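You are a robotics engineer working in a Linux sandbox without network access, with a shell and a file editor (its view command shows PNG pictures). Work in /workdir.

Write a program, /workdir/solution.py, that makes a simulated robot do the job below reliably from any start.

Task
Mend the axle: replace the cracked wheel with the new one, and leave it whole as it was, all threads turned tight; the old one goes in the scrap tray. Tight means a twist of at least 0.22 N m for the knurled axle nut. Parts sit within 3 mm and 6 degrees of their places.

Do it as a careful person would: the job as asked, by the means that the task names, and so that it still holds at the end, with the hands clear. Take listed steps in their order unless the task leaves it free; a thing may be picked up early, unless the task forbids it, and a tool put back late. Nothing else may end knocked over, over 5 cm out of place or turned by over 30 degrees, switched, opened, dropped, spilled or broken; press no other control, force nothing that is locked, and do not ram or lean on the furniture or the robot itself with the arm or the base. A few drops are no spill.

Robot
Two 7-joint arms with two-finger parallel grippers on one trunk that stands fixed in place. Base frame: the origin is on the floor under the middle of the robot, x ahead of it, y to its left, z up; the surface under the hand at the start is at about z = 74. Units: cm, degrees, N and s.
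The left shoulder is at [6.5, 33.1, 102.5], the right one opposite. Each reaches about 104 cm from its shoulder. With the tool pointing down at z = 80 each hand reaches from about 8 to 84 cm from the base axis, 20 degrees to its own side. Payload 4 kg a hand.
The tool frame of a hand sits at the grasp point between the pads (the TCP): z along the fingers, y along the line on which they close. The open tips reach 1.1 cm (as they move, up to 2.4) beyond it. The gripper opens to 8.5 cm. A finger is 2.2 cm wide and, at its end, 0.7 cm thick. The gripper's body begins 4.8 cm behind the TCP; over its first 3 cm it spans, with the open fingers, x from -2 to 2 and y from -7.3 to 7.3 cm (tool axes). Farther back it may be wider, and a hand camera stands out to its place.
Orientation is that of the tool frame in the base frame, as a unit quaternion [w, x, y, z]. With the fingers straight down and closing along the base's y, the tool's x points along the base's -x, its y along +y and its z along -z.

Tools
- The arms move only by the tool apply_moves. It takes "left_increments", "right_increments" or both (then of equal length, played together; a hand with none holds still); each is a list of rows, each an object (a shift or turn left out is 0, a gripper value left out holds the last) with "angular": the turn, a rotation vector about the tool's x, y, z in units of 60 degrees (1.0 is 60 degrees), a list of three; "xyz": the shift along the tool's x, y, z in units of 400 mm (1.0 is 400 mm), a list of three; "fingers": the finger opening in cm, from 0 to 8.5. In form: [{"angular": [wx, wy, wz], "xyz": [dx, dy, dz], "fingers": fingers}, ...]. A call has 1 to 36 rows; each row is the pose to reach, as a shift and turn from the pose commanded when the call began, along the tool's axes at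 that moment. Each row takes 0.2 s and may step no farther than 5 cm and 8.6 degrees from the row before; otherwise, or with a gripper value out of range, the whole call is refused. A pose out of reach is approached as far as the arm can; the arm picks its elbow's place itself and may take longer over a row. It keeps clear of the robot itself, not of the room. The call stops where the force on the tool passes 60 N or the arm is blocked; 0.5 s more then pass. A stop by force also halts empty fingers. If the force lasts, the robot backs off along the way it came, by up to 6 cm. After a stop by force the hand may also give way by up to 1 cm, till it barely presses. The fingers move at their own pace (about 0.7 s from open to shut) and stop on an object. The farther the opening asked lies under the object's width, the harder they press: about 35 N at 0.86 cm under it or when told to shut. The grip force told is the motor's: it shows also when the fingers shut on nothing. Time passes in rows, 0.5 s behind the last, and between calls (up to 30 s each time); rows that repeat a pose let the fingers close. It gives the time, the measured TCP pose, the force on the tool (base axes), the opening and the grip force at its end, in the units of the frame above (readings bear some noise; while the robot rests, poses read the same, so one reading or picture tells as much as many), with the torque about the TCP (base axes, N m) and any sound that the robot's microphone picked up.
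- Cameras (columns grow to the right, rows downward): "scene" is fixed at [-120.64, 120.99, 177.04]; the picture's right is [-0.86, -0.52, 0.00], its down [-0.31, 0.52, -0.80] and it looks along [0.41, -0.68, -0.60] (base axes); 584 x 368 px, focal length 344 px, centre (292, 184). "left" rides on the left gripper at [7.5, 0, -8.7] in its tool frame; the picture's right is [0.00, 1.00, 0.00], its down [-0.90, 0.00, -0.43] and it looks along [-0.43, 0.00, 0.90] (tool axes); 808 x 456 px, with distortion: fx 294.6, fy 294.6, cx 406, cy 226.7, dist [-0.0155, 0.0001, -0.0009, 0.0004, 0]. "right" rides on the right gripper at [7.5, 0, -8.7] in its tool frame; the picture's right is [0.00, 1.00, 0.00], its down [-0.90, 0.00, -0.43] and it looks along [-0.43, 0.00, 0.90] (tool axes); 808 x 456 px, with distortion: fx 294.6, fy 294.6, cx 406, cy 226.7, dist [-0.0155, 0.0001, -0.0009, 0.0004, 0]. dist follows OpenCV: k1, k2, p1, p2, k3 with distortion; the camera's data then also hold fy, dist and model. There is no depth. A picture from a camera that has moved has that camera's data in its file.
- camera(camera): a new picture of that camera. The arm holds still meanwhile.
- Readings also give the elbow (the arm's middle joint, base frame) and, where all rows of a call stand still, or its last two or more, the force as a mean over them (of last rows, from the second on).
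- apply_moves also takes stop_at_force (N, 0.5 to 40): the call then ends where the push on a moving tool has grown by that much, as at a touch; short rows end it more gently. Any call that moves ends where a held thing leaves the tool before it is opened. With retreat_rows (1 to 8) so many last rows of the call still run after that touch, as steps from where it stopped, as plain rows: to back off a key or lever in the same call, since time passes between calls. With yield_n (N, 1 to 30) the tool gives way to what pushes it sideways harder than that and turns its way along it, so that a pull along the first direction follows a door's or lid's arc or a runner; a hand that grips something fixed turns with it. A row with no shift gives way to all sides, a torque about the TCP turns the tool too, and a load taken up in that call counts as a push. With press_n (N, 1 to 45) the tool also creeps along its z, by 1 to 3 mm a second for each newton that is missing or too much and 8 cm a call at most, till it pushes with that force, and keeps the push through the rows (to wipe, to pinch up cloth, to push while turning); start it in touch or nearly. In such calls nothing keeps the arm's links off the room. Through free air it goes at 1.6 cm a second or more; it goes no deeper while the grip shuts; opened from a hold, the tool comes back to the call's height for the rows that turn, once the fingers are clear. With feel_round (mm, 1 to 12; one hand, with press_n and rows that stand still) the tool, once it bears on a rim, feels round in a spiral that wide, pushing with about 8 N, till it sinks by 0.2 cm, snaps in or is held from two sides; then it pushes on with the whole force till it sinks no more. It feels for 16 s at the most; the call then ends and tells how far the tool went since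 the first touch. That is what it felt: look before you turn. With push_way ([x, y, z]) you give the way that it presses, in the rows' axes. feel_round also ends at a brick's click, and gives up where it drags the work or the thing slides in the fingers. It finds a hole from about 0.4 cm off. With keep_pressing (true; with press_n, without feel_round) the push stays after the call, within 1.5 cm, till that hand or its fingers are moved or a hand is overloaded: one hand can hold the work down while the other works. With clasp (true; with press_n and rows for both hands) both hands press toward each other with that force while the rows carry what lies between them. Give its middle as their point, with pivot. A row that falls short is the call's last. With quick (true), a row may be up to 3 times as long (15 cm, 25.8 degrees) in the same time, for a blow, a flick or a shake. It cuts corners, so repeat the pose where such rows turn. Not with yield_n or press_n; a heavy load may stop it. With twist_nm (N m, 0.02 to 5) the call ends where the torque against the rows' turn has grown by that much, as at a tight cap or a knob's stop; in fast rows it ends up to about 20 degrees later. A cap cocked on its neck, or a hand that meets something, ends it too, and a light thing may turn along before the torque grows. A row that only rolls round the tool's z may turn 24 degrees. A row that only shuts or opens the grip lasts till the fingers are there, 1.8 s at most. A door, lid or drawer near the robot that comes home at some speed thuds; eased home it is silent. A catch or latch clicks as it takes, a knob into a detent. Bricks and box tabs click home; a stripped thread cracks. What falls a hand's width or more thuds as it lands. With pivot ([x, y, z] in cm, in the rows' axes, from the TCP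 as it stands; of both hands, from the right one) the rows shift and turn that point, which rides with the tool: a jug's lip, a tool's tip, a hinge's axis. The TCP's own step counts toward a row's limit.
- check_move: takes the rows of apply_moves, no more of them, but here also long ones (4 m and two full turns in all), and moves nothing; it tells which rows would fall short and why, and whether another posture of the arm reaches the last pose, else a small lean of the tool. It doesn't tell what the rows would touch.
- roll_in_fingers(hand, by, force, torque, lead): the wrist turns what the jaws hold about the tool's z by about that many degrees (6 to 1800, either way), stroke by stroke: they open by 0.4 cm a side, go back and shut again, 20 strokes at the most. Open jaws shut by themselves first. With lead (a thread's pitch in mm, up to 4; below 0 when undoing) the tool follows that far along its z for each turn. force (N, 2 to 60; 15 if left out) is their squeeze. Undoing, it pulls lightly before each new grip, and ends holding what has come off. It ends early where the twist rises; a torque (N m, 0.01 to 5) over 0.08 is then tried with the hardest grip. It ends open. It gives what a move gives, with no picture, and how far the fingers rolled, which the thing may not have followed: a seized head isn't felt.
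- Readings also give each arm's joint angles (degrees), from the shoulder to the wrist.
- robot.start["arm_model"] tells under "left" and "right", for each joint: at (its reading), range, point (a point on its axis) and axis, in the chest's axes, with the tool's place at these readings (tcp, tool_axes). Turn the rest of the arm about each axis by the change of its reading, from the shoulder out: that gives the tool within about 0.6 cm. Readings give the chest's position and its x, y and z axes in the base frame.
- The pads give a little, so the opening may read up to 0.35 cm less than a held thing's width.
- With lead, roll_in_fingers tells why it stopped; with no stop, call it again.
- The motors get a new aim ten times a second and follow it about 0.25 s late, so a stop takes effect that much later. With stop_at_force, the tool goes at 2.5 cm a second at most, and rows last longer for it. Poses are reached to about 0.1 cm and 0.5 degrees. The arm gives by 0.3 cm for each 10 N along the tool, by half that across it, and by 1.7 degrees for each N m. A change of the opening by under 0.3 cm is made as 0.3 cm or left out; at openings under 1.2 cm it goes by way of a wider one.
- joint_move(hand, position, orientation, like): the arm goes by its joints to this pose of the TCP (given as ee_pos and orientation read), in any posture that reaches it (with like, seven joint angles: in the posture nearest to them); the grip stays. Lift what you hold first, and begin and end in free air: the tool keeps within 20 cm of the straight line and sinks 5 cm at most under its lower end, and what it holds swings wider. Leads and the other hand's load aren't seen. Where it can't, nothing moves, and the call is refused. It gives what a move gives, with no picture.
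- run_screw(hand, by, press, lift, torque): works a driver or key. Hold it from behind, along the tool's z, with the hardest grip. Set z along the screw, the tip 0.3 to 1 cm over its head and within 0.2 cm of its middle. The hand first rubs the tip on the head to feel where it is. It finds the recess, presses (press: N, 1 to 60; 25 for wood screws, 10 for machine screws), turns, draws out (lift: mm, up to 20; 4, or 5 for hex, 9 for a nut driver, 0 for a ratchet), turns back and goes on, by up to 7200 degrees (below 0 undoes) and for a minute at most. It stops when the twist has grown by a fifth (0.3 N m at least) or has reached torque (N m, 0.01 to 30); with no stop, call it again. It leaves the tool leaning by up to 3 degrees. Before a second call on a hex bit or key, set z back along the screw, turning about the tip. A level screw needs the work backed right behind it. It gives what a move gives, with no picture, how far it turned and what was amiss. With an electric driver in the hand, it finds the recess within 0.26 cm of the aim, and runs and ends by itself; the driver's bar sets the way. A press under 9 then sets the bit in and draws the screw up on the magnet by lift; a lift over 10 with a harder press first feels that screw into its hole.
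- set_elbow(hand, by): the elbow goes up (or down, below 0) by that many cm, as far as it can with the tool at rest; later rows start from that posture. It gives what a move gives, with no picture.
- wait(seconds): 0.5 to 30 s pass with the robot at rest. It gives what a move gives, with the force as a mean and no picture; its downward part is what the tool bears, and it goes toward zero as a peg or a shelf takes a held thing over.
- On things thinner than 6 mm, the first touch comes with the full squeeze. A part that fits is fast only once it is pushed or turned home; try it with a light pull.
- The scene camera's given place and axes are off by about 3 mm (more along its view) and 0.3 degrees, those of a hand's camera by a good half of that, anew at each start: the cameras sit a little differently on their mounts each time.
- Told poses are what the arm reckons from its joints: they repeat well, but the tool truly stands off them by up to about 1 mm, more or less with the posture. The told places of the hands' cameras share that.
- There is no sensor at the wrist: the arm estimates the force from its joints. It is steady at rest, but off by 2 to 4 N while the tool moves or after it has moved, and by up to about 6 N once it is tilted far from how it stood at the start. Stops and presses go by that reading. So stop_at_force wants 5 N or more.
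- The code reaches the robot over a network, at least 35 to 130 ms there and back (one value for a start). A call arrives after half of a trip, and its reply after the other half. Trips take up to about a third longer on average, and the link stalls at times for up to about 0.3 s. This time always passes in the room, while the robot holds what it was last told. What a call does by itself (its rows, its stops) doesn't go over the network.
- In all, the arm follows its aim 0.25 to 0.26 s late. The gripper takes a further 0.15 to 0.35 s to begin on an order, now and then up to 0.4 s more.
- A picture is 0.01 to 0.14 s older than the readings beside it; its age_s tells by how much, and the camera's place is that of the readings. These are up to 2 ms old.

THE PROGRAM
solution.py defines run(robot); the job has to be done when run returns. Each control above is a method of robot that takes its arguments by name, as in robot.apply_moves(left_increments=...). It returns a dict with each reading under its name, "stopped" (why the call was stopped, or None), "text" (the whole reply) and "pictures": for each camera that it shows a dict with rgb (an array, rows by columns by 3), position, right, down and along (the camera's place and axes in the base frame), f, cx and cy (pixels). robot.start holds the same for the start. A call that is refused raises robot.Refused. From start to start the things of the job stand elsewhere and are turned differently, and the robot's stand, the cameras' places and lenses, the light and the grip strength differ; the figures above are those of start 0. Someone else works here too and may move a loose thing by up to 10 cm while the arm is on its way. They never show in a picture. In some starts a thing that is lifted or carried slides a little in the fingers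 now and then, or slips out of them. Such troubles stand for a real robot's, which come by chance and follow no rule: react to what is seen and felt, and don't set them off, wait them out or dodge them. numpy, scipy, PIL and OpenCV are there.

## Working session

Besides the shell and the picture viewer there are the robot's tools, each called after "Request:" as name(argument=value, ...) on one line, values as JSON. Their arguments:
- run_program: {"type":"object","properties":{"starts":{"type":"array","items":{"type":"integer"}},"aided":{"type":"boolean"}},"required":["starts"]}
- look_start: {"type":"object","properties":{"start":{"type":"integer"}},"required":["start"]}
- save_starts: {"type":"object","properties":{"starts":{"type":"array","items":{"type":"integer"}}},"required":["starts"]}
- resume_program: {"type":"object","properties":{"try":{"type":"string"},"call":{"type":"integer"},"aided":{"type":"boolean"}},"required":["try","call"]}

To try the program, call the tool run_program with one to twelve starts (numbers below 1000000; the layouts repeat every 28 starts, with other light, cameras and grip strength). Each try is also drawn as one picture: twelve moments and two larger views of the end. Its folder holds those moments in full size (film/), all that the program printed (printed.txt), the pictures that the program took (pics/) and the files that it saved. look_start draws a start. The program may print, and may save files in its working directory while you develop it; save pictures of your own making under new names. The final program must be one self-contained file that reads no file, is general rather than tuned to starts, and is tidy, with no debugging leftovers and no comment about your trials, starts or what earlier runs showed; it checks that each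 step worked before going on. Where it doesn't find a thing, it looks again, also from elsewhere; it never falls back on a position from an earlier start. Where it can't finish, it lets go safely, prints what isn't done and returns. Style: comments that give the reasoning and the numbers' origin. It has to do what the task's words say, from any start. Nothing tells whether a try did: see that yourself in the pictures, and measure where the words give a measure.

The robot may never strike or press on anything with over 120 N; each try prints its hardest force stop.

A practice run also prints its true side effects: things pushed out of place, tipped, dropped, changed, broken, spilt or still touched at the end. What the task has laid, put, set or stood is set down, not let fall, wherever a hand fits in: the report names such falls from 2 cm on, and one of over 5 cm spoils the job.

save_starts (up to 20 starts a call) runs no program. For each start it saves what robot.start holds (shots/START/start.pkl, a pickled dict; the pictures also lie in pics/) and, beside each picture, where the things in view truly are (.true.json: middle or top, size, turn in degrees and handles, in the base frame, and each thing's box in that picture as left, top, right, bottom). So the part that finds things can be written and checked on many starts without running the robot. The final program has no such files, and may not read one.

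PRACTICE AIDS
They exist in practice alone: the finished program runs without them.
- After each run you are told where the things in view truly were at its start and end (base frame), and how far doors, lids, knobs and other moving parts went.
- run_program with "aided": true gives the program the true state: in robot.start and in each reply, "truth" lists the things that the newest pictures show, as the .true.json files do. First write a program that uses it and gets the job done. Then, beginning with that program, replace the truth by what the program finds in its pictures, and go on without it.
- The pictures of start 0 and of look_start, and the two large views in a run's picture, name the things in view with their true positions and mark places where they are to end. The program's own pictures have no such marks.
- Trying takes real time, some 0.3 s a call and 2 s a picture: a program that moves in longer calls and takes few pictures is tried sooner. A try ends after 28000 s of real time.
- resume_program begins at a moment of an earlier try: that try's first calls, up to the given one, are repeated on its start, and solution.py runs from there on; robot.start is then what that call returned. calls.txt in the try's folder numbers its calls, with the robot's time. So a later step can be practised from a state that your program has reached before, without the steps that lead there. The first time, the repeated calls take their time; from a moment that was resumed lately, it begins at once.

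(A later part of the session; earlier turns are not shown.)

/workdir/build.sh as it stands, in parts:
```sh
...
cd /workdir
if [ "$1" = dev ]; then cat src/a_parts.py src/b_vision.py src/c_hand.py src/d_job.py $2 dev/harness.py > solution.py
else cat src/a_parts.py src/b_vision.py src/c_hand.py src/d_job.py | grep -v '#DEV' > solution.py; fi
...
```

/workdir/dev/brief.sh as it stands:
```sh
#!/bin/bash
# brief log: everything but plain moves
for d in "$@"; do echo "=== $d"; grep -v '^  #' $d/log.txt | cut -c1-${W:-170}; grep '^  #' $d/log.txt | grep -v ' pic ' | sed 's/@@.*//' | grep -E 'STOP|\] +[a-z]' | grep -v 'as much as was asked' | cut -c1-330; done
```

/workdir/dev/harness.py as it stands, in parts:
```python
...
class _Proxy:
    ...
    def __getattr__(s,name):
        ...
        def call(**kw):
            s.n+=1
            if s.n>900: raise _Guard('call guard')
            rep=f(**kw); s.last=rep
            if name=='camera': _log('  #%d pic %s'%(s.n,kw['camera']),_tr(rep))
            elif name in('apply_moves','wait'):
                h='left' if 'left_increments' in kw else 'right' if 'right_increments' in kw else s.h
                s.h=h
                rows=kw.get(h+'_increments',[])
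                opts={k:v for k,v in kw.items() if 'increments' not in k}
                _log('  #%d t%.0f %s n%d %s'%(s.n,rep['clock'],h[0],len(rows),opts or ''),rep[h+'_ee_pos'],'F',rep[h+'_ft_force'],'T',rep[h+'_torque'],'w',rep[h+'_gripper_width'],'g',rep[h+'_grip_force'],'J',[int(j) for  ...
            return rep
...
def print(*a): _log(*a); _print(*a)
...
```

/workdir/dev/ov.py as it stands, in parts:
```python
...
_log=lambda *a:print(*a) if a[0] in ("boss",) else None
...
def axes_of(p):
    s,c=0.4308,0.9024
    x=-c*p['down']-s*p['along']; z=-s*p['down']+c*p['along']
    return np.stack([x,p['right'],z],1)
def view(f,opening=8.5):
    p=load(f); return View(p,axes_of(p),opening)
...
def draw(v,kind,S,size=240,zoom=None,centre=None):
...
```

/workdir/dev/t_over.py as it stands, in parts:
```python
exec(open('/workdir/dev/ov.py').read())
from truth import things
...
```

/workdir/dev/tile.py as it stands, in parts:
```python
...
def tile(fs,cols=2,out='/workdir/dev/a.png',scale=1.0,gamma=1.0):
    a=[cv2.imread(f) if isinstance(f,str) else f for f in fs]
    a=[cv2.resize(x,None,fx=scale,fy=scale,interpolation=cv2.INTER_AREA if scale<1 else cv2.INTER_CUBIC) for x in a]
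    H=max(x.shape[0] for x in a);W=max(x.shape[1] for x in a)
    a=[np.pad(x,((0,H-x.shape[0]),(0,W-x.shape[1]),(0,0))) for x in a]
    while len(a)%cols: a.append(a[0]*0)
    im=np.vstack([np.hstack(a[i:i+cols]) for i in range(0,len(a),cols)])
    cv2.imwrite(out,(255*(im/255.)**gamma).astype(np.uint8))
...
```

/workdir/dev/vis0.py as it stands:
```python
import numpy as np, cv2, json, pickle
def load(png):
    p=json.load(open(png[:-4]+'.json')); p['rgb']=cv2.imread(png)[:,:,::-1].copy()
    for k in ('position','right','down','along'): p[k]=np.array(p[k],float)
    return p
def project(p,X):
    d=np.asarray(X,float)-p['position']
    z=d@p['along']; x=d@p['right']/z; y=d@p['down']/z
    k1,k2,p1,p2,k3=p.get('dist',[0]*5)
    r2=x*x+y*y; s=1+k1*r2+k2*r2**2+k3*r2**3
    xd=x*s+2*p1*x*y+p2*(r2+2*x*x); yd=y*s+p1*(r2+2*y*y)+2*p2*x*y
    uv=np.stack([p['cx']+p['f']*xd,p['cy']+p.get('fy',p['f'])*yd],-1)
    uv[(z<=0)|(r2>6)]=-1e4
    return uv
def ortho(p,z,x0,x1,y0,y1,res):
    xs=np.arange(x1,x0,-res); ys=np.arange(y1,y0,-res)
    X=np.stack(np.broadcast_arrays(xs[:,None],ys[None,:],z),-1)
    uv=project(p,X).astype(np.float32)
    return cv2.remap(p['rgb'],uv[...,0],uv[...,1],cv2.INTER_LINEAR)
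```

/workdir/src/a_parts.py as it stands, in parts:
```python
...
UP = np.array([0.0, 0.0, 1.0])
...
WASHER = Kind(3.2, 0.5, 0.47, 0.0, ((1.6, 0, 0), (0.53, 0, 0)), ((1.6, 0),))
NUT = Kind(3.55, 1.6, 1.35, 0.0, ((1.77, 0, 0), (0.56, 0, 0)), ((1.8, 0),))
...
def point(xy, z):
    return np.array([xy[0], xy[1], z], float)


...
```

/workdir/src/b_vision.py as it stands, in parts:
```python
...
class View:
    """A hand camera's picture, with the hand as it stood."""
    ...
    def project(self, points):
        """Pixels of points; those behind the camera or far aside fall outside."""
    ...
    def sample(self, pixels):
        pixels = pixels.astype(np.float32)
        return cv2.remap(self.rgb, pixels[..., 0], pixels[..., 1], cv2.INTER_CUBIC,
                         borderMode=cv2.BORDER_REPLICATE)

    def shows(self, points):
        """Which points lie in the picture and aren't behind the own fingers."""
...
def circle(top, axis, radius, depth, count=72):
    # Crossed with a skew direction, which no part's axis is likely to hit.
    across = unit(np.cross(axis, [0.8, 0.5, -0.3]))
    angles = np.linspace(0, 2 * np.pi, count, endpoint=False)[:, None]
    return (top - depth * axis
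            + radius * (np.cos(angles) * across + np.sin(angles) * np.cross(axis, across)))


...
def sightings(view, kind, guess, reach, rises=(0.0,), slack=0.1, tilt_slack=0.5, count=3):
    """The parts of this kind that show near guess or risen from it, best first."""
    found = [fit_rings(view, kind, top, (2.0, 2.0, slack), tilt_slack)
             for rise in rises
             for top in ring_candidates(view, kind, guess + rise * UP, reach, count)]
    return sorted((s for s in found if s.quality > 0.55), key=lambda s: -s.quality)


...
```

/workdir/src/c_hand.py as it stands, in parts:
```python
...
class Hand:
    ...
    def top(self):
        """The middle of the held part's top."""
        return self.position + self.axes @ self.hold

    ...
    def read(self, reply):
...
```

```bash
cd /workdir && W=300 dev/brief.sh runs/021_start15 | tail -50; W=300 dev/brief.sh runs/021_start9 | tail -22
```

```text
  #121 t311 l n18  [28.09, 49.97, 115.27] F [-0.8, -0.3, 0.6] T [0.01, -0.13, -0.03] w 5.63 g 0.1 J [-7, -6, 26, 92, 3, 93, -6]  
  #122 t315 r n19  [65.56, -10.45, 100.23] F [-1.4, -0.8, 1.5] T [-0.11, -0.05, 0.16] w 5.6 g 0.0 J [170, -37, 121, 94, 74, 52, -77]  
  #123 t317 r n3  [65.51, -10.61, 94.18] F [1.0, -0.2, 1.9] T [-0.08, 0.33, 0.22] w 5.6 g 0.1 J [171, -42, 123, 99, 85, 49, -88]  
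  #125 t318 r n3  [65.44, -10.58, 100.06] F [0.6, -1.3, 0.5] T [-0.02, 0.06, 0.09] w 5.6 g 0.1 J [169, -39, 118, 94, 77, 54, -79]  
  #126 t320 r n5  [57.81, -16.83, 100.17] F [0.9, -1.2, 1.2] T [0.13, 0.3, 0.23] w 5.6 g 0.0 J [157, -27, 113, 111, 75, 47, -87]  
  #127 t322 r n5  [57.64, -16.75, 88.99] F [0.6, -1.9, 1.6] T [0.04, 0.17, 0.28] w 5.6 g 0.0 J [166, -39, 124, 120, 100, 48, -112]  
  #129 t323 r n5  [57.71, -16.76, 100.13] F [-1.1, -2.8, 0.5] T [0.12, -0.01, 0.25] w 5.6 g 0.1 J [157, -28, 113, 111, 74, 48, -86]  
  #130 t325 r n5  [55.37, -7.24, 100.09] F [0.5, -2.2, 2.1] T [0.04, 0.15, 0.28] w 5.6 g 0.1 J [168, -30, 112, 109, 76, 51, -85]  
  #131 t326 r n3  [55.38, -7.18, 94.5] F [-0.8, 0.0, 1.9] T [-0.15, 0.17, 0.1] w 5.6 g 0.1 J [172, -35, 118, 114, 88, 49, -98]  
  #133 t329 r n3  [55.4, -7.21, 100.1] F [0.3, -1.5, 0.3] T [0.14, 0.2, 0.06] w 5.6 g 0.1 J [168, -30, 112, 109, 76, 50, -86]  
  #134 t331 r n7  [38.93, -10.46, 104.51] F [0.8, -0.3, 0.8] T [-0.08, 0.18, 0.03] w 5.6 g 0.0 J [146, -3, 84, 120, 49, 54, -94]  
  #136 t337 r n15  [28.15, -50.1, 115.02] F [1.2, -0.3, 0.6] T [0.0, 0.27, 0.02] w 5.6 g 0.1 J [71, -36, 55, 93, 31, 107, -51]  
  #137 t340 l n15  [40.23, 9.01, 104.65] F [-0.2, -1.2, 1.2] T [0.14, 0.45, 0.26] w 5.63 g 0.0 J [12, 4, -47, 116, 49, 51, -89]  
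  #139 t343 l n7  [55.13, 1.82, 100.06] F [-0.4, -1.7, 0.1] T [0.14, 0.15, 0.4] w 5.63 g 0.1 J [11, 26, -41, 102, 64, 40, -77]  
  #140 t344 l n3  [54.95, 1.8, 95.23] F [-0.4, -2.2, 0.6] T [0.13, 0.03, 0.4] w 5.63 g 0.0 J [16, 29, -35, 107, 74, 36, -90]  
  #142 t345 l n3  [54.96, 1.9, 100.13] F [0.7, -1.9, 0.0] T [0.27, 0.21, 0.2] w 5.63 g 0.1 J [13, 25, -39, 102, 63, 39, -78]  
  #143 t350 l n19  [27.93, 50.03, 114.9] F [-0.3, 0.2, 0.1] T [0.11, -0.14, 0.05] w 5.63 g 0.0 J [-45, -4, -6, 92, 0, 92, -1]  
  #144 t354 r n17  [47.9, -5.33, 100.19] F [0.1, -1.9, 1.2] T [-0.03, 0.07, 0.19] w 5.6 g 0.1 J [88, 14, 54, 117, 11, 18, -35]  
  #145 t355 r n5  [47.79, -5.37, 89.01] F [-0.5, -1.2, 1.7] T [-0.05, 0.09, 0.37] w 5.6 g 0.0 J [75, 28, 41, 127, 5, -3, -35]  
  #147 t357 r n5  [47.81, -5.39, 100.05] F [1.4, -0.2, -0.6] T [-0.23, 0.31, 0.03] w 5.6 g 0.1 J [89, 14, 54, 118, 10, 18, -34]  
  #148 t361 r n17  [28.1, -50.04, 115.1] F [1.2, -1.6, 1.5] T [0.18, 0.33, 0.03] w 5.6 g 0.1 J [71, -36, 55, 93, 30, 106, -51]  
  #149 t366 l n21  [61.69, 0.7, 100.07] F [1.4, -0.9, 0.3] T [-0.01, 0.21, 0.28] w 5.63 g 0.0 J [16, 31, -33, 90, 59, 41, -70]  
  #150 t367 l n2  [61.56, 0.68, 97.85] F [0.8, -1.6, 0.2] T [0.16, 0.27, 0.27] w 5.63 g 0.1 J [17, 33, -31, 92, 62, 39, -73]  
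  #152 t370 l n2  [61.65, 0.69, 100.24] F [-0.3, -2.3, -0.2] T [0.25, 0.09, 0.02] w 5.63 g 0.0 J [16, 31, -33, 90, 59, 41, -69]  
  #153 t372 l n8  [54.85, 20.83, 100.05] F [0.7, -2.2, -0.2] T [0.15, 0.11, 0.28] w 5.63 g 0.1 J [1, 13, -27, 116, 57, 31, -79]  
  #154 t373 l n4  [54.9, 20.8, 90.55] F [1.0, -2.5, 0.2] T [0.27, 0.24, 0.46] w 5.63 g 0.1 J [13, 23, -14, 124, 93, 24, -118]  
  #156 t376 l n4  [54.96, 20.75, 100.18] F [1.5, -0.6, 0.1] T [0.04, 0.2, -0.09] w 5.63 g 0.0 J [-2, 14, -33, 115, 58, 33, -78]  
  #157 t379 l n15  [27.97, 50.0, 114.89] F [-1.2, 0.7, -0.5] T [-0.02, -0.12, 0.01] w 5.63 g 0.0 J [-45, -4, -6, 92, 0, 92, -1]  
  #158 t382 r n12  [44.38, -21.44, 104.39] F [-0.8, -2.1, 0.3] T [0.21, 0.04, 0.32] w 5.6 g 0.1 J [77, 1, 35, 119, 44, 51, -91]  
  #160 t387 r n9  [58.9, -38.05, 100.09] F [0.4, -0.2, 1.2] T [-0.11, 0.19, 0.06] w 5.6 g 0.1 J [33, 16, 36, 112, 18, 20, -42]  
  #161 t388 r n5  [58.98, -38.13, 89.23] F [0.6, -1.3, 1.7] T [0.08, 0.08, 0.12] w 5.6 g 0.2 J [32, 30, 37, 121, 16, 0, -46]  
  #163 t390 r n5  [58.86, -38.01, 100.19] F [-0.3, -1.5, -0.1] T [0.02, -0.08, 0.11] w 5.6 g 0.0 J [36, 16, 38, 113, 18, 20, -42]  
  #164 t392 r n5  [49.14, -36.67, 100.14] F [1.4, -1.5, 0.7] T [0.22, 0.3, 0.03] w 5.6 g 0.1 J [69, 9, 61, 123, 38, 31, -78]  
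  #165 t394 r n5  [49.12, -36.69, 89.19] F [0.8, -0.6, 2.9] T [0.14, 0.34, 0.1] w 5.6 g 0.1 J [60, 31, 59, 133, 35, 3, -84]  
  #167 t395 r n2  [49.56, -35.86, 88.46] F [0.0, -1.3, 0.5] T [0.01, 0.09, 0.17] w 5.6 g 0.0 J [58, 31, 57, 133, 35, 1, -83]  
  #169 t397 r n5  [49.51, -35.88, 100.07] F [1.3, -0.2, 0.3] T [-0.1, 0.2, -0.12] w 5.6 g 0.1 J [68, 9, 60, 123, 38, 30, -77]  
  #170 t398 r n3  [46.04, -36.17, 100.14] F [1.5, -1.3, 0.1] T [0.17, 0.2, 0.05] w 5.6 g 0.1 J [77, 8, 63, 125, 43, 39, -91]  
  #171 t400 r n5  [45.89, -36.21, 88.37] F [1.2, 0.2, 1.6] T [-0.01, 0.39, 0.07] w 5.6 g 0.1 J [64, 31, 60, 135, 40, 7, -98]  
  #173 t401 r n5  [45.89, -36.2, 100.15] F [1.8, -1.2, 0.0] T [-0.1, 0.26, -0.11] w 5.6 g 0.1 J [77, 7, 63, 125, 42, 39, -91]  
  #174 t402 r n3  [46.11, -31.88, 100.06] F [0.0, -2.8, 0.7] T [0.24, 0.06, 0.2] w 5.6 g 0.2 J [81, 7, 60, 125, 43, 39, -92]  
  #175 t404 r n5  [46.07, -32.08, 88.37] F [0.7, -1.8, 2.3] T [0.25, 0.39, 0.18] w 5.6 g 0.1 J [70, 31, 59, 135, 42, 7, -100]  
  #177 t406 r n5  [46.05, -32.06, 100.11] F [0.0, -0.6, -0.4] T [-0.07, 0.0, 0.0] w 5.6 g 0.1 J [81, 7, 61, 125, 43, 39, -91]  
  #178 t410 r n18  [11.43, 6.41, 104.44] F [1.9, -2.1, -0.5] T [0.24, 0.17, 0.34] w 5.6 g 0.1 J [118, 1, 10, 119, 45, 52, -91]  
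  #180 t415 r n19  [53.43, -28.96, 99.77] F [-1.0, -0.3, 1.0] T [0.0, 0.16, 0.22] w 5.6 g 0.0 J [66, 13, 57, 120, 23, 21, -52]  
  #181 t417 r n5  [53.45, -28.9, 89.01] F [-0.2, -0.9, 0.8] T [-0.09, 0.07, 0.16] w 5.6 g 0.1 J [57, 29, 50, 130, 17, -2, -55]  
  #183 t419 r n5  [53.39, -28.87, 100.17] F [1.2, -1.2, 0.5] T [-0.11, 0.22, 0.01] w 5.6 g 0.0 J [69, 12, 59, 120, 24, 22, -54]  
  #184 t420 r n4  [45.54, -26.08, 100.04] F [1.1, -1.8, 0.2] T [0.23, 0.16, 0.16] w 5.6 g 0.1 J [101, 12, 77, 125, 35, 34, -83]  
  #185 t422 r n5  [45.42, -26.27, 88.96] F [0.2, -1.1, 1.2] T [0.32, 0.12, 0.19] w 5.6 g 0.0 J [81, 31, 63, 135, 27, 7, -84]  
  #187 t425 r n5  [45.45, -26.26, 100.11] F [1.0, -1.3, 0.6] T [-0.11, 0.24, 0.03] w 5.6 g 0.1 J [102, 11, 78, 125, 35, 35, -82]  
  #188 t428 r n12  [27.92, -49.89, 115.16] F [1.8, -0.3, -0.6] T [-0.06, 0.36, 0.05] w 5.6 g 0.0 J [72, -37, 54, 93, 31, 107, -53]  
  #194 t456 r n11 {'stop_at_force': 8.0} [41.97, -30.84, 76.57] F [1.8, -1.8, 0.7] T [0.23, 0.38, -0.03] w 5.17 g 0.0 J [-153, -40, -142, 121, -46, 32, 48]  
  #195 t457 r n2  [41.9, -30.8, 76.62] F [1.1, -0.7, 0.7] T [0.12, 0.23, -0.13] w 5.17 g 0.1 J [-153, -40, -142, 122, -46, 32, 48]  
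  #196 t458 r n2  [41.85, -30.89, 76.63] F [0.7, -3.0, 1.1] T [0.37, 0.21, -0.09] w 5.17 g 0.0 J [-154, -40, -142, 122, -46, 32, 48]  
  #197 t460 r n1  [41.86, -30.89, 76.63] F [0.6, -2.9, 1.4] T [0.34, 0.21, -0.07] w 3.51 g 34.9 J [-154, -40, -142, 122, -46, 32, 48]  
  #198 t462 r n9  [41.86, -30.99, 91.92] F [1.5, -0.9, 0.2] T [0.12, 0.43, -0.03] w 1.31 g 2.3 J [-139, -23, -124, 112, -24, 55, 29] STOP stopped in row 6 (right hand): the held thing left the tool; the commanded pose is now the measured one 
  #199 t463 r n1  [41.86, -31.03, 91.94] F [1.2, -0.8, 1.3] T [-0.06, 0.32, -0.11] w 5.21 g 0.0 J [-139, -24, -124, 112, -24, 55, 29]  
  #200 t464 r n4  [41.86, -30.93, 100.08] F [0.2, -1.3, 0.4] T [0.16, 0.25, -0.06] w 5.21 g 0.1 J [-133, -17, -120, 103, -16, 68, 21]  
  #201 t467 r n11  [45.95, -29.84, 104.47] F [-0.4, -0.7, -0.8] T [0.02, 0.06, 0.13] w 5.6 g 0.1 J [-79, -26, -80, 116, -2, 38, -41]  
  #203 t470 r n6  [45.94, -29.82, 90.18] F [-1.0, -0.4, 0.1] T [-0.02, 0.01, 0.12] w 5.6 g 0.1 J [-103, -34, -110, 131, -13, 9, -41]  
  #205 t472 r n5  [45.97, -29.78, 100.06] F [-1.0, 0.0, -0.6] T [-0.13, 0.21, 0.03] w 5.6 g 0.0 J [-86, -28, -88, 122, -5, 29, -41]  
  #206 t474 r n5  [43.71, -19.81, 100.06] F [-1.0, -1.1, -0.7] T [-0.06, 0.13, 0.17] w 5.6 g 0.0 J [-70, -29, -87, 122, -5, 29, -41]  
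  #207 t475 r n5  [43.81, -19.85, 90.17] F [0.4, -1.8, -0.4] T [-0.11, 0.18, 0.13] w 5.6 g 0.0 J [-89, -34, -110, 131, -14, 9, -39]  
  #209 t480 r n5  [43.8, -19.83, 100.05] F [-1.5, -1.3, -1.4] T [-0.22, 0.05, 0.07] w 5.6 g 0.2 J [-71, -28, -88, 122, -4, 29, -41]  
  #210 t481 r n5  [38.22, -9.4, 104.62] F [-0.6, -1.5, -1.8] T [-0.07, -0.09, 0.15] w 5.6 g 0.1 J [-47, -27, -79, 117, -3, 38, -40]  
  #212 t486 r n9  [60.14, -1.93, 107.93] F [-0.3, -2.5, -0.9] T [0.17, -0.07, 0.16] w 5.6 g 0.0 J [-110, -28, -126, 85, -18, 39, -6]  
  #214 t492 r n20  [27.98, -49.96, 115.17] F [0.3, -1.6, 0.2] T [0.16, 0.29, -0.14] w 5.6 g 0.2 J [-112, 28, -115, 90, 26, 101, -40]  
  #215 t496 l n18  [52.22, 4.34, 107.91] F [0.3, 2.1, 0.4] T [-0.39, -0.01, -0.28] w 5.64 g 0.2 J [18, 12, -27, 99, 39, 42, -56]  
  #217 t500 l n18  [28.02, 50.14, 114.96] F [1.6, -1.9, -1.2] T [0.22, 0.18, 0.22] w 5.64 g 0.2 J [-18, -5, 17, 92, 1, 92, -4]  
  #218 t505 r n18  [56.89, -9.25, 101.99] F [-0.6, -0.8, 0.5] T [0.02, 0.21, -0.1] w 5.21 g 0.1 J [0, 50, -68, 58, 46, 95, -26]  
  #219 t509 r n18  [27.86, -49.92, 114.98] F [1.5, -0.5, -0.1] T [0.08, 0.34, 0.09] w 5.21 g 0.0 J [-112, 29, -115, 90, 26, 101, -41]  
  #220 t514 l n22  [56.33, -9.12, 102.6] F [2.6, 3.6, 0.6] T [-0.72, 0.35, -0.49] w 5.64 g 0.1 J [32, 29, -23, 86, 47, 40, -59]  
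  #221 t520 l n22  [27.91, 50.01, 115.04] F [1.2, -0.6, -0.5] T [-0.02, 0.08, 0.13] w 5.64 g 0.2 J [-19, -5, 16, 92, 1, 92, -4]  
```

```bash
cd /workdir && cat > dev/b.sh <<'E'
#!/bin/bash
# notes only (no moves); pictures as numbers
grep -vE '^  #[0-9]+ t' $1/log.txt | sed -E 's/^  (#[0-9]+ pic [a-z]+).*/\1/' | sed 's/np.float64//g; s/np.float32//g; s/array//g' | awk '/^#/{p=$1;next}{print p" "$0;p=""}' | cut -c1-${W:-200}
E
chmod +x dev/b.sh; dev/b.sh runs/021_start1 | sed -n '/washer: it/,$p' | head -50; echo; dev/b.sh runs/021_start15 | head -45 | tail -34; echo;  dev/b.sh runs/021_start9 | sed -n '/nut: it/,$p'
```

```text
 washer: it slipped out of the fingers
#183 flat washer [([49.92, 25.02, 74.5], 1.0, 0.0), ([79.72, 3.64, 74.5], 0.67, 0.0), ([81.08, 5.05, 74.5], 0.6, 0.0)]
 guesses [([49.9, 25.0, 74.5], [0.0, 0.0, 1.0], 1.0), ([79.7, 3.6, 74.5], [-0.0, 0.0, 1.0], 0.67)]
#186 confirm [49.9 25.  74.5] [0. 0. 1.] 1.0 -> [([49.87, 25.03, 74.69], [0.15, -0.18, 0.97], 0.81), ([49.86, 25.08, 74.67], [0.14, 0.21, 0.97], 0.77), ([49.82, 25.04, 74.69], [-0.25, -0.02, 0.97], 0.
#190 agreed [49.87 25.06 74.67] [0.1  0.17 0.98] 0.76
 odd grip left 1.22 [49.84 25.02 76.55] [ 0.  0. -1.] [ 0.76 -0.65  0.  ] 4.800000000000001 11
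#207 flat washer [([57.22, 35.97, 74.5], 0.9, 0.0), ([57.42, 35.57, 74.5], 0.56, 0.0)]
#214 gauge [64.97 12.02 97.26] [([65.04, 12.03, 97.29], 0.8, 1.5), ([64.76, 12.15, 96.75], 0.6, 0.8), ([65.99, 11.7, 96.77], 0.57, 0.5)]
#221 axle fits [([0.04, -0.03, 0.14], 0.88), ([0.05, -0.03, 0.17], 0.86), ([-0.03, 0.01, 0.19], 0.85), ([-0.01, 0.0, 0.29], 0.83)]
 on axle washer (([65.1 , 12.01, 93.84]), 0.88, 2.5)
#225 flat nut [([40.07, 17.07, 75.58], 0.99, 0.1)]
 nut: it slipped out of the fingers
#232 flat nut [([40.34, 17.58, 75.59], 1.0, 0.0), ([60.14, 16.41, 75.6], 0.62, 0.0), ([60.0, 7.66, 75.6], 0.57, 0.0), ([40.34, 17.59, 75.6], 1.0, 0.0), ([40.34, 17.59, 75.6], 1.0, 0.0), ([40.34, 17.59
 guesses [([40.3, 17.6, 75.6], [-0.0, 0.0, 1.0], 1.0), ([40.3, 17.6, 75.6], [-0.0, 0.0, 1.0], 1.0), ([40.3, 17.6, 75.6], [0.0, 0.0, 1.0], 1.0), ([40.3, 17.6, 75.6], [0.0, 0.0, 1.0], 1.0)]
#235 confirm [40.3 17.6 75.6] [-0.  0.  1.] 1.0 -> [([40.3, 17.58, 75.57], [0.14, -0.2, 0.97], 1.0), ([40.3, 17.58, 75.58], [0.06, -0.1, 0.99], 1.0), ([40.31, 17.6, 75.63], [0.14, 0.15, 0.98], 1.0)]
#239 agreed [40.32 17.66 75.6 ] [0.14 0.14 0.98] 0.3
 guesses [([40.3, 17.5, 76.0], [-0.1, -0.2, 1.0], (0.88)), ([40.4, 17.5, 76.0], [0.3, 0.0, 1.0], (0.84)), ([40.3, 17.4, 76.0], [-0.1, 0.2, 1.0], (0.81)), ([40.4, 17.4, 76.4], [0.3, -0.7, 0.7], (0.71))
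#242 flat nut [([66.93, 15.38, 75.6], 0.6, 0.0)]
 guesses []
 guesses [([40.7, 18.0, 76.3], [-0.3, -0.4, 0.9], (0.38)), ([68.2, 13.8, 93.7], [0.4, -0.3, 0.9], (0.36)), ([64.7, 18.2, 93.7], [-0.2, 0.9, -0.5], (0.34)), ([66.9, 14.9, 92.7], [-0.7, 0.3, -0.7], (0.3
#244 confirm [68.2 13.8 93.7] [ 0.43 -0.25  0.87] 0.36 -> [([67.12, 15.83, 93.2], [0.45, 0.89, 0.03], 0.91), ([67.27, 15.78, 93.2], [0.44, 0.9, 0.02], 0.84), ([69.97, 12.13, 93.23], [0.98, 0.16, -0.13
#247 confirm [64.7 18.2 93.7] [-0.15  0.85 -0.5 ] 0.34 -> []
#250 flat nut [([40.28, 17.57, 75.6], 1.0, 0.0), ([59.91, 16.14, 75.6], 0.68, 0.0), ([59.98, 7.39, 75.6], 0.65, 0.0), ([40.31, 17.62, 75.6], 1.0, 0.0)]
 guesses [([40.3, 17.6, 75.6], [0.0, 0.0, 1.0], 1.0), ([40.3, 17.6, 75.6], [-0.0, -0.0, 1.0], 1.0), ([59.9, 16.1, 75.6], [0.0, -0.0, 1.0], 0.68)]
#253 confirm [59.9 16.1 75.6] [ 0. -0.  1.] 0.68 -> [([58.85, 14.17, 93.9], [-0.91, 0.41, 0.0], 0.65), ([62.22, 15.96, 92.98], [-0.46, 0.89, -0.04], 0.56), ([62.22, 15.99, 93.16], [-0.46, 0.89, -0.01]
 guesses [([40.2, 17.5, 76.0], [-0.3, 0.0, 1.0], (0.82)), ([40.2, 17.5, 76.0], [0.3, 0.0, 1.0], (0.78)), ([40.0, 17.2, 76.4], [-0.3, -0.7, 0.7], (0.77)), ([40.1, 17.2, 76.4], [-0.7, -0.6, 0.5], (0.73)
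#256 flat nut []
 guesses []
 guesses [([68.4, 13.8, 93.7], [0.4, -0.3, 0.9], (0.39)), ([66.9, 14.7, 92.7], [-0.7, 0.3, -0.7], (0.36)), ([64.7, 18.4, 93.7], [-0.2, 0.9, -0.5], (0.35)), ([64.9, 17.9, 93.0], [-0.2, 0.9, -0.5], (0.3
#258 confirm [65.5 16.3 93.8] [-0.   -0.71  0.71] 0.29 -> []
#260 flat nut [([60.19, 7.36, 75.6], 0.65, 0.0)]
 guesses [([60.2, 7.4, 75.6], [-0.0, -0.0, 1.0], 0.65)]
#263 confirm [60.2  7.4 75.6] [-0. -0.  1.] 0.65 -> [([61.28, 10.57, 93.83], [-0.42, 0.2, 0.89], 0.49), ([60.7, 9.43, 94.37], [0.63, -0.28, 0.72], 0.47), ([60.69, 9.44, 94.36], [0.66, -0.23, 0.72], 0.
 guesses [([65.9, 8.5, 93.8], [-0.8, -0.3, 0.5], (0.38)), ([66.0, 8.5, 93.7], [-0.4, 0.2, 0.9], (0.35)), ([65.7, 8.3, 93.7], [-0.4, -0.3, 0.9], (0.34)), ([66.0, 8.7, 93.7], [-0.4, -0.3, 0.9], (0.32)),
#266 confirm [65.9  8.5 93.8] [-0.81 -0.3   0.5 ] 0.38 -> [([66.22, 8.13, 93.83], [0.02, -0.68, 0.73], 0.55), ([66.39, 8.34, 93.47], [-0.15, -0.29, 0.94], 0.47), ([66.15, 8.19, 93.87], [0.01, -0.7, 0.
#268 confirm [60.8 13.8 93.8] [-0.15 -0.85  0.5 ] 0.3 -> []
#270 flat nut [([40.29, 17.58, 75.6], 1.0, 0.1), ([59.81, 7.63, 75.6], 0.58, 0.0), ([40.33, 17.64, 75.6], 1.0, 0.0)]
 guesses [([40.3, 17.6, 75.6], [0.0, 0.0, 1.0], 1.0), ([40.3, 17.6, 75.6], [-0.0, -0.0, 1.0], 1.0)]
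 guesses [([40.2, 17.7, 75.6], [0.0, 0.0, 1.0], (0.78)), ([40.0, 17.3, 76.3], [-0.0, -0.5, 0.9], (0.72)), ([40.1, 17.3, 76.4], [-0.4, -0.7, 0.5], (0.72)), ([40.0, 17.3, 76.0], [-0.3, 0.0, 1.0], (0.7))
 Stopped, since the nut isn't to be seen. Not done: build up the stack; make sure that the nut is tight.

#59 flat nut [([42.04, -20.95, 75.6], 0.99, 0.0), ([43.89, -22.23, 75.6], 0.64, 0.0)]
#62 axle fits [([-0.01, -0.06, 0.04], 0.74), ([-0.01, -0.06, 0.03], 0.73), ([-0.0, -0.04, 0.08], 0.73), ([0.01, -0.02, 1.75], 0.62)]
 on axle washer (([59.98, -3.01, 93.74]), 0.74, 0.5)
#74 flat washer [([34.96, -6.9, 74.5], 0.62, 0.1)]
#77 flat washer [([34.86, -6.77, 74.5], 1.0, 0.0), ([34.85, -6.78, 74.5], 1.0, 0.0), ([42.3, -21.37, 74.5], 0.59, 0.0)]
 guesses [([34.9, -6.8, 74.5], [0.0, -0.0, 1.0], 1.0), ([34.9, -6.8, 74.5], [0.0, -0.0, 1.0], 1.0)]
#80 confirm [34.9 -6.8 74.5] [ 0. -0.  1.] 1.0 -> [([34.91, -6.88, 74.76], [0.13, -0.16, 0.98], 0.78), ([34.9, -6.84, 74.7], [0.16, 0.2, 0.97], 0.75), ([34.99, -6.77, 75.52], [0.35, 0.32, 0.88], 0.74)
#85 agreed [34.96 -6.86 74.74] [ 0.13 -0.14  0.98] 0.77
 odd grip right 1.5 [34.93 -6.83 76.63] [ 0.  0. -1.] [-0.74 -0.68  0.  ] 4.800000000000001 11
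 washer: the fingers missed it
#109 flat washer [([36.29, -5.63, 74.5], 1.0, 0.0), ([61.2, -0.82, 74.5], 0.66, 0.0), ([55.6, -7.2, 74.5], 0.65, 0.0)]
 guesses [([36.3, -5.6, 74.5], [0.0, -0.0, 1.0], 1.0)]
#112 confirm [36.3 -5.6 74.5] [ 0. -0.  1.] 1.0 -> [([36.31, -5.72, 75.2], [-0.27, -0.19, 0.94], 0.78), ([36.36, -5.75, 74.72], [0.12, -0.2, 0.97], 0.76), ([36.4, -5.71, 75.14], [0.28, 0.16, 0.94], 0.
#117 agreed [36.39 -5.76 74.7 ] [ 0.12 -0.19  0.98] 0.33
 guesses [([36.3, -5.6, 74.9], [0.1, -0.2, 1.0], (0.83)), ([36.2, -5.6, 74.9], [-0.3, 0.0, 1.0], (0.82)), ([36.3, -5.5, 74.9], [0.1, 0.2, 1.0], (0.79)), ([36.2, -5.6, 75.5], [-0.3, 0.7, 0.7], (0.7)), 
#120 flat washer [([36.51, -5.62, 74.5], 1.0, 0.0), ([66.09, -10.57, 74.5], 0.67, 0.0), ([55.94, -7.12, 74.5], 0.67, 0.0), ([62.91, -1.42, 74.5], 0.57, 0.0)]
 guesses [([36.5, -5.6, 74.5], [-0.0, 0.0, 1.0], 1.0), ([66.1, -10.6, 74.5], [-0.0, -0.0, 1.0], 0.67), ([55.9, -7.1, 74.5], [-0.0, -0.0, 1.0], 0.67)]
#124 confirm [ 66.1 -10.6  74.5] [-0. -0.  1.] 0.67 -> [([65.62, -7.77, 75.51], [0.06, 0.72, 0.69], 0.76), ([64.56, -7.64, 75.15], [-0.16, 0.5, 0.85], 0.67), ([65.9, -7.51, 75.52], [-0.05, 0.75, 0.65]
#128 agreed [64.59 -7.67 75.1 ] [-0.16  0.52  0.84] 0.37
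#132 confirm [55.9 -7.1 74.5] [-0. -0.  1.] 0.67 -> [([55.58, -4.85, 92.7], [0.04, -0.48, 0.87], 0.47), ([55.57, -4.9, 92.51], [-0.2, 0.01, 0.98], 0.45), ([55.62, -4.91, 93.04], [-0.42, -0.56, 0.71], 
 guesses [([36.4, -5.5, 75.2], [-0.4, 0.2, 0.9], (0.87)), ([36.4, -5.6, 74.9], [-0.1, -0.2, 1.0], (0.85)), ([36.5, -5.5, 74.9], [0.1, 0.2, 1.0], (0.84)), ([36.4, -5.4, 75.5], [-0.3, 0.7, 0.7], (0.77))
#135 flat washer [([36.34, -5.7, 74.5], 1.0, 0.0), ([36.34, -5.66, 74.5], 1.0, 0.0), ([57.42, -22.44, 74.5], 0.6, 0.0)]
 guesses [([36.3, -5.7, 74.5], [-0.0, 0.0, 1.0], 1.0), ([36.3, -5.7, 74.5], [-0.0, 0.0, 1.0], 1.0)]
 guesses [([36.3, -5.8, 74.9], [0.3, 0.0, 1.0], (0.86)), ([36.4, -5.8, 74.9], [-0.3, 0.0, 1.0], (0.85)), ([36.5, -5.7, 75.2], [-0.0, -0.5, 0.9], (0.82)), ([36.4, -5.9, 75.5], [0.7, -0.3, 0.7], (0.73))
#138 flat washer [([55.56, 1.68, 74.5], 0.67, 0.0), ([62.14, 0.61, 74.5], 0.65, 0.0), ([58.47, -5.92, 74.5], 0.65, 0.0), ([61.3, -0.2, 74.5], 0.63, 0.0)]
 guesses [([55.6, 1.7, 74.5], [0.0, 0.0, 1.0], 0.67), ([62.1, 0.6, 74.5], [-0.0, 0.0, 1.0], 0.65)]
#141 confirm [55.6  1.7 74.5] [0. 0. 1.] 0.67 -> [([55.4, 1.89, 75.46], [0.54, -0.53, 0.66], 0.62), ([55.38, 1.96, 75.49], [-0.53, 0.47, 0.71], 0.57), ([55.69, -0.05, 92.89], [0.68, 0.2, 0.71], 0.51)]
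#146 agreed [55.36  1.91 75.43] [ 0.56 -0.55  0.62] 0.55
#151 confirm [62.1  0.6 74.5] [-0.  0.  1.] 0.65 -> [([62.71, 0.18, 92.86], [-0.67, 0.26, 0.69], 0.51), ([62.67, 0.13, 92.58], [-0.06, -0.51, 0.86], 0.51), ([62.68, 0.24, 92.61], [0.5, 0.04, 0.87], 0.
 guesses [([57.2, -5.8, 92.6], [-0.5, 0.0, 0.9], (0.32)), ([56.8, -5.6, 93.0], [-0.4, 0.8, 0.5], (0.32)), ([56.7, -5.5, 93.0], [-0.8, 0.3, 0.5], (0.29)), ([57.2, -5.8, 92.9], [-0.3, 0.7, 0.7], (0.29))
#155 confirm [64.7 17.1 78.1] [-0.65  0.27  0.71] 0.28 -> [([64.71, 17.13, 78.11], [-0.54, 0.45, 0.71], 0.45), ([64.81, 17.15, 78.05], [-0.75, 0.03, 0.67], 0.44), ([64.96, 17.08, 77.47], [-0.12, -0.22
#159 flat washer [([52.09, -27.41, 74.5], 0.63, 0.0), ([41.95, -20.8, 74.5], 0.6, 0.0)]
 guesses []
 guesses [([56.0, -32.5, 75.6], [0.3, -0.4, 0.9], (0.27)), ([62.6, 0.4, 91.9], [0.0, 0.0, 1.0], (0.27)), ([63.0, -0.9, 92.3], [-0.3, 0.0, 1.0], (0.26)), ([59.2, -32.4, 75.9], [-0.7, -0.3, 0.7], (0.25)

 nut: it slipped out of the fingers
#202 flat nut [([41.94, -30.4, 75.6], 1.0, 0.0), ([68.77, -39.38, 75.6], 0.7, 0.0), ([69.62, -38.84, 75.6], 0.61, 0.0), ([69.77, -39.79, 75.6], 0.56, 0.0), ([41.92, -30.39, 75.6], 1.0, 0.0), ([68.82, 
 guesses [([41.9, -30.4, 75.6], [-0.0, 0.0, 1.0], 1.0), ([41.9, -30.4, 75.6], [0.0, 0.0, 1.0], 1.0)]
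#204 confirm [ 41.9 -30.4  75.6] [-0.  0.  1.] 1.0 -> [([41.95, -30.35, 75.71], [0.36, 0.03, 0.93], 1.0), ([41.94, -30.35, 75.64], [0.24, 0.04, 0.97], 1.0), ([41.93, -30.34, 75.81], [-0.07, 0.1, 0.99]
#208 agreed [ 41.95 -30.35  75.68] [0.37 0.03 0.93] 0.0
 guesses [([42.0, -30.4, 76.0], [0.1, 0.2, 1.0], (0.89)), ([42.0, -30.3, 76.0], [0.1, -0.2, 1.0], (0.86)), ([41.9, -30.3, 76.0], [-0.3, 0.0, 1.0], (0.82)), ([42.0, -30.3, 76.4], [0.7, 0.0, 0.7], (0.67
#211 flat nut [([69.84, -40.6, 75.6], 0.6, 0.1), ([70.41, -40.78, 75.6], 0.56, 0.0)]
 guesses []
 guesses [([64.0, -7.6, 94.4], [-0.2, 0.4, 0.9], (0.42)), ([69.9, -34.9, 79.4], [0.7, 0.3, 0.7], (0.38)), ([63.0, -39.4, 79.0], [-0.1, 0.2, 1.0], (0.38)), ([62.5, -39.8, 78.5], [-0.9, -0.0, -0.5], (0.
#213 confirm [64.  -7.6 94.4] [-0.25  0.43  0.87] 0.42 -> [([67.44, -9.09, 76.27], [0.53, -0.23, 0.82], 0.69), ([66.85, -9.2, 76.43], [0.59, 0.41, 0.7], 0.65), ([66.89, -9.16, 76.42], [0.61, 0.36, 0.7
#216 agreed [66.85 -9.21 76.41] [0.59 0.42 0.69] 0.69
 boss [-2.7 -1.6 -0.5]
 boss [-6.7 -2.2 -0.9]
 Stopped, since neither hand can get at the nut. Not done: build up the stack; make sure that the nut is tight.
```

```bash
cd /workdir && cat > dev/t_x.py <<'E'
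import sys,glob; sys.path.insert(0,'/workdir/dev')
from ov import *
def V(run,n,op=5.6): return view(glob.glob(f'/workdir/runs/{run}/pics/{n:03d}_*.png')[0],op)
if __name__=='__main__':
    ims=[]
    for run,n,k,c,op in (('021_start15',74,WASHER,(34.9,-6.8,74.5),4.8),('021_start15',80,WASHER,(34.9,-6.8,74.5),5.6),('021_start15',117,WASHER,(36.3,-5.7,74.5),5.6),('021_start1',207,WASHER,(57.2,36,74.5),4.8),('021_start1',239,NUT,(40.3,17.6,75.6),5.6),('021_start9',216,NUT,(66.85,-9.2,75.6),5.6)):
        v=V(run,n,op); S=sightings(v,k,np.array(c),2,slack=.05)
        ims.append(draw(v,k,S,250,centre=np.array(c)))
    tile(ims,3)
E
ls runs/021_start15/pics | sed -n 1,40p | tr '\n' ' '; python3 dev/t_x.py
```

```text
000_left.json 000_left.png 000_right.json 000_right.png 000_scene.json 000_scene.png 007_left.json 007_left.png 008_right.json 008_right.png 012_left.json 012_left.png 016_right.json 016_right.png 019_right.json 019_right.png 023_right.json 023_right.png 027_right.json 027_right.png 031_right.json 031_right.png 081_right.json 081_right.png 085_right.json 085_right.png 098_right.json 098_right.png 102_right.json 102_right.png 105_right.json 105_right.png 111_left.json 111_left.png 138_right.json 138_right.png 141_right.json 141_right.png 147_left.json 147_left.png Traceback (most recent call last):
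  File "/workdir/dev/t_x.py", line 7, in <module>
    v=V(run,n,op); S=sightings(v,k,np.array(c),2,slack=.05)
  File "/workdir/dev/t_x.py", line 3, in V
    def V(run,n,op=5.6): return view(glob.glob(f'/workdir/runs/{run}/pics/{n:03d}_*.png')[0],op)
                                     ~~~~~~~~~~~~~~~~~~~~~~~~~~~~~~~~~~~~~~~~~~~~~~~~~~~~^^^
IndexError: list index out of range
```

View /workdir/dev/a.png

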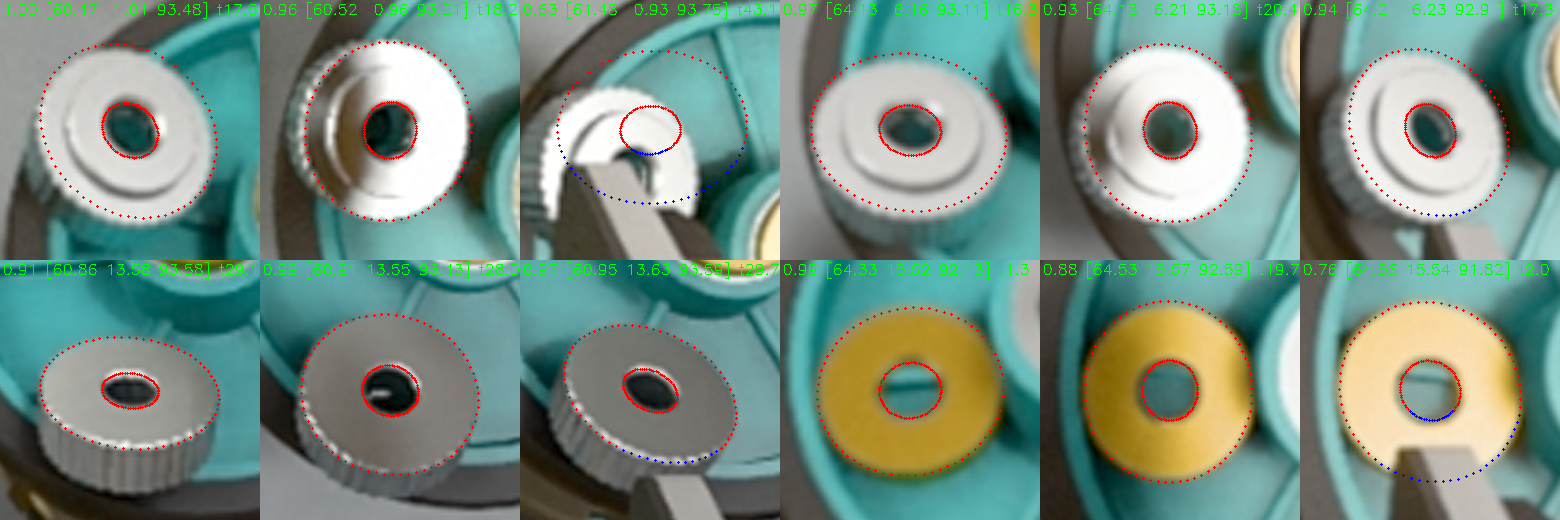

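```bash
cd /workdir && python3 - <<'E'
s=open('dev/harness.py').read()
s=s.replace("""            if name=='camera': _log(""","""            if name=='camera':
                p=dict(rep['pictures'][kw['camera']]); p['rgb']=cv2.imencode('.png',np.asarray(p['rgb'],np.uint8))[1]
                _pickle.dump((p,rep.get('truth')),open('v%03d.pkl'%s.n,'wb'))
            if name=='camera': _log(""")
open('dev/harness.py','w').write(s)
s=open('dev/ov.py').read()
s+='''
def P(run,n,opening=5.6):
    p,t=pickle.load(open(f'/workdir/runs/{run}/v{n:03d}.pkl','rb')); p['rgb']=cv2.imdecode(p['rgb'],-1)
    for k in ('position','right','down','along'): p[k]=np.array(p[k],float)
    v=View(p,axes_of(p),opening); v.truth=t; return v
'''
open('dev/ov.py','w').write(s)
E
cat > dev/t_x.py <<'E'
import sys,glob,re; sys.path.insert(0,'/workdir/dev')
from ov import *
# radial edge profile of the washer in all saved close pictures
ims=[]
for run in sorted(glob.glob('/workdir/runs/0[12][1256]_start*')):
    try: L=open(run+'/log.txt').read().split('\n')
    except: continue
    for l in L:
        m=re.match(r'  #(\d+) pic (\w+) .*washer \[([^\]]*)\] t(\d+)',l)
        if not m: continue
        c=np.array(eval(m[3]))
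        if c[2]>74.4 or int(m[4])%180: continue
        fs=glob.glob(f'{run}/pics/{int(m[1])+1:03d}_{m[2]}.png')+glob.glob(f'{run}/pics/{int(m[1]):03d}_{m[2]}.png')
        if not fs: continue
        v=view(fs[0],4.8); top=point(c,74.5)
        if np.linalg.norm(v.origin-top)>30 or not v.shows(top[None])[0]: continue
        S=sightings(v,WASHER,top,1,slack=.05)
        if not S: print(run[-12:],m[1],'none'); continue
        rs=np.arange(0.3,2.0,0.01)
        R=np.stack([circle(S[0].top,UP,r,0) for r in rs],1); col=v.sample(v.project(R)); sh=v.shows(R).all(1)
        g=np.linalg.norm(col[:,4:]-col[:,:-4],axis=2)[sh]; rr=rs[2:-2]
        if len(g)<20: continue
        a=rr[g[:,rr<0.9].argmax(1)]; b=rr[rr>1.2][g[:,rr>1.2].argmax(1)]
        print(run[-12:],m[1],'d%.0f'%np.linalg.norm(v.origin-top),round(S[0].quality,2),np.percentile(a,[10,50,90]).round(2),np.percentile(b,[10,50,90]).round(2))
        ims.append(draw(v,WASHER,S,150))
tile(ims[:15],5)
E
python3 dev/t_x.py
```

```text
Traceback (most recent call last):
  File "/workdir/dev/t_x.py", line 26, in <module>
    tile(ims[:15],5)
    ~~~~^^^^^^^^^^^^
  File "/workdir/dev/tile.py", line 5, in tile
    H=max(x.shape[0] for x in a);W=max(x.shape[1] for x in a)
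ValueError: max() iterable argument is empty
```

```bash
cd /workdir && grep -n ' pic ' runs/021_start15/log.txt | sed -n 1,14p | cut -c1-260; head -20 runs/021_start15/calls.txt | cut -c1-120; ls runs/021_start15 runs/016_start7/pics | head -80 | tr '\n' ' '
```

```text
5:  #5 pic left wheel [60.0, -3.0, 77.8] t0 | wheel [68.4, 14.6, 76.2] t0 | wheel [60.0, -3.0, 91.0] t0 | washer [60.0, -3.0, 93.4] t0 | nut [60.0, -3.0, 94.5] t0 | CR [60.0, -3.0, 84.4] t0 | tray [61.3, -32.3, 74.4] tNone | tray [61.3, -32.3, 75.4] t0
6:  #6 pic right wheel [60.0, -3.0, 77.8] t0 | wheel [68.4, 14.6, 76.2] t0 | wheel [60.0, -3.0, 91.0] t0 | washer [60.0, -3.0, 93.4] t0 | nut [60.0, -3.0, 94.5] t0 | CR [60.0, -3.0, 84.4] t0 | tray [61.3, -32.3, 74.4] tNone | tray [61.3, -32.3, 75.4] t0
10:  #9 pic left wheel [60.0, -3.0, 77.8] t0 | wheel [68.4, 14.6, 76.2] t0 | wheel [60.0, -3.0, 91.0] t0 | washer [60.0, -3.0, 93.4] t0 | nut [60.0, -3.0, 94.5] t0 | CR [60.0, -3.0, 84.4] t0 | tray [61.3, -32.3, 74.4] tNone | tray [61.3, -32.3, 75.4] t0
14:  #12 pic right wheel [60.0, -3.0, 77.8] t0 | wheel [68.4, 14.6, 76.2] t0 | wheel [60.0, -3.0, 91.0] t0 | nut [60.0, -3.0, 94.5] t0 | CR [60.0, -3.0, 84.4] t0 | tray [61.3, -32.3, 74.4] tNone | tray [61.3, -32.3, 75.4] t0
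17:  #14 pic right wheel [60.0, -3.0, 77.8] t0 | wheel [68.4, 14.6, 76.2] t0 | wheel [60.0, -3.0, 91.0] t0 | washer [60.0, -3.0, 93.4] t0 | nut [60.0, -3.0, 94.5] t0 | CR [60.0, -3.0, 84.4] t0 | tray [61.3, -32.3, 74.4] tNone | tray [61.3, -32.3, 75.4] t0
21:  #17 pic right wheel [60.0, -3.0, 77.8] t0 | wheel [68.4, 14.6, 76.2] t0 | wheel [60.0, -3.0, 91.0] t0 | washer [60.0, -3.0, 93.4] t0 | nut [60.0, -3.0, 94.5] t0 | CR [60.0, -3.0, 84.4] t0 | tray [61.3, -32.3, 74.4] tNone | tray [61.3, -32.3, 75.4] t0
25:  #20 pic right wheel [60.0, -3.0, 77.8] t0 | wheel [68.4, 14.6, 76.2] t0 | wheel [60.0, -3.0, 91.0] t0 | washer [60.0, -3.0, 93.4] t0 | nut [60.0, -3.0, 94.5] t0 | CR [60.0, -3.0, 84.4] t0 | tray [61.3, -32.3, 74.4] tNone | tray [61.3, -32.3, 75.4] t0
32:  #23 pic right wheel [60.0, -3.0, 77.8] t0 | wheel [68.4, 14.6, 76.2] t0 | wheel [60.0, -3.0, 91.0] t0 | washer [60.0, -3.0, 93.4] t0 | nut [60.0, -3.0, 94.5] t0 | CR [60.0, -3.0, 84.4] t0 | tray [61.3, -32.3, 74.4] tNone | tray [61.3, -32.3, 75.4] t0
70:  #59 pic right wheel [60.0, -3.0, 77.8] t0 | wheel [68.4, 14.6, 76.2] t0 | wheel [60.0, -3.0, 91.0] t0 | nut [42.0, -20.9, 74.8] t0 | CR [60.0, -3.0, 84.4] t0 | tray [61.3, -32.3, 74.4] tNone | tray [61.3, -32.3, 75.4] t0
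74:  #62 pic right wheel [60.0, -3.0, 77.8] t0 | wheel [68.4, 14.6, 76.2] t0 | wheel [60.0, -3.0, 91.0] t0 | washer [60.0, -3.0, 93.4] t0 | nut [42.0, -20.9, 74.8] t0 | CR [60.0, -3.0, 84.4] t0 | tray [61.3, -32.3, 74.4] tNone | tray [61.3, -32.3, 75.4] t0
88:  #74 pic right wheel [60.0, -3.0, 77.8] t0 | wheel [68.4, 14.6, 76.2] t0 | wheel [60.0, -3.0, 91.0] t0 | washer [34.9, -6.9, 74.2] t0 | nut [42.0, -20.9, 74.8] t0 | CR [60.0, -3.0, 84.4] t0 | tray [61.3, -32.3, 74.4] tNone | tray [61.3, -32.3, 75.4] t0
92:  #77 pic right wheel [60.0, -3.0, 77.8] t0 | wheel [68.4, 14.6, 76.2] t0 | wheel [60.0, -3.0, 91.0] t0 | washer [34.9, -6.9, 74.2] t0 | nut [42.0, -20.9, 74.8] t0 | CR [60.0, -3.0, 84.4] t0 | tray [61.3, -32.3, 74.4] tNone
97:  #80 pic right wheel [60.0, -3.0, 77.8] t0 | wheel [68.4, 14.6, 76.2] t0 | wheel [60.0, -3.0, 91.0] t0 | washer [34.9, -6.9, 74.2] t0 | nut [42.0, -20.9, 74.8] t0 | CR [60.0, -3.0, 84.4] t0 | tray [61.3, -32.3, 74.4] tNone | tray [61.3, -32.3, 75.4] t0
103:  #85 pic left wheel [60.0, -3.0, 77.8] t0 | wheel [68.4, 14.6, 76.2] t0 | wheel [60.0, -3.0, 91.0] t0 | washer [34.9, -6.9, 74.2] t0 | nut [42.0, -20.9, 74.8] t0 | CR [60.0, -3.0, 84.4] t0 | tray [61.3, -32.3, 74.4] tNone
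1 4.2 s apply_moves
2 8.5 s apply_moves
3 12.7 s apply_moves
4 17.0 s apply_moves
5 17.1 s camera
6 17.8 s camera
7 21.4 s apply_moves
8 24.8 s apply_moves
9 24.8 s camera
10 29.7 s apply_moves
11 34.2 s apply_moves
12 34.3 s camera
13 40.1 s apply_moves
14 40.2 s camera
15 41.3 s apply_moves
16 46.0 s apply_moves
17 46.1 s camera
18 47.2 s apply_moves
19 51.9 s apply_moves
20 52.0 s camera
runs/016_start7/pics: 000_left.json 000_left.png 000_right.json 000_right.png 000_scene.json 000_scene.png 007_left.json 007_left.png 008_right.json 008_right.png 012_right.json 012_right.png 016_left.json 016_left.png 019_left.json 019_left.png 022_left.json 022_left.png 024_left.json 024_left.png 030_left.json 030_left.png 081_left.json 081_left.png 084_left.json 084_left.png 099_left.json 099_left.png 101_left.json 101_left.png 103_left.json 103_left.png 106_left.json 106_left.png  runs/021_start15: calls.txt film film.png log.txt pics printed.txt solution.py 
```

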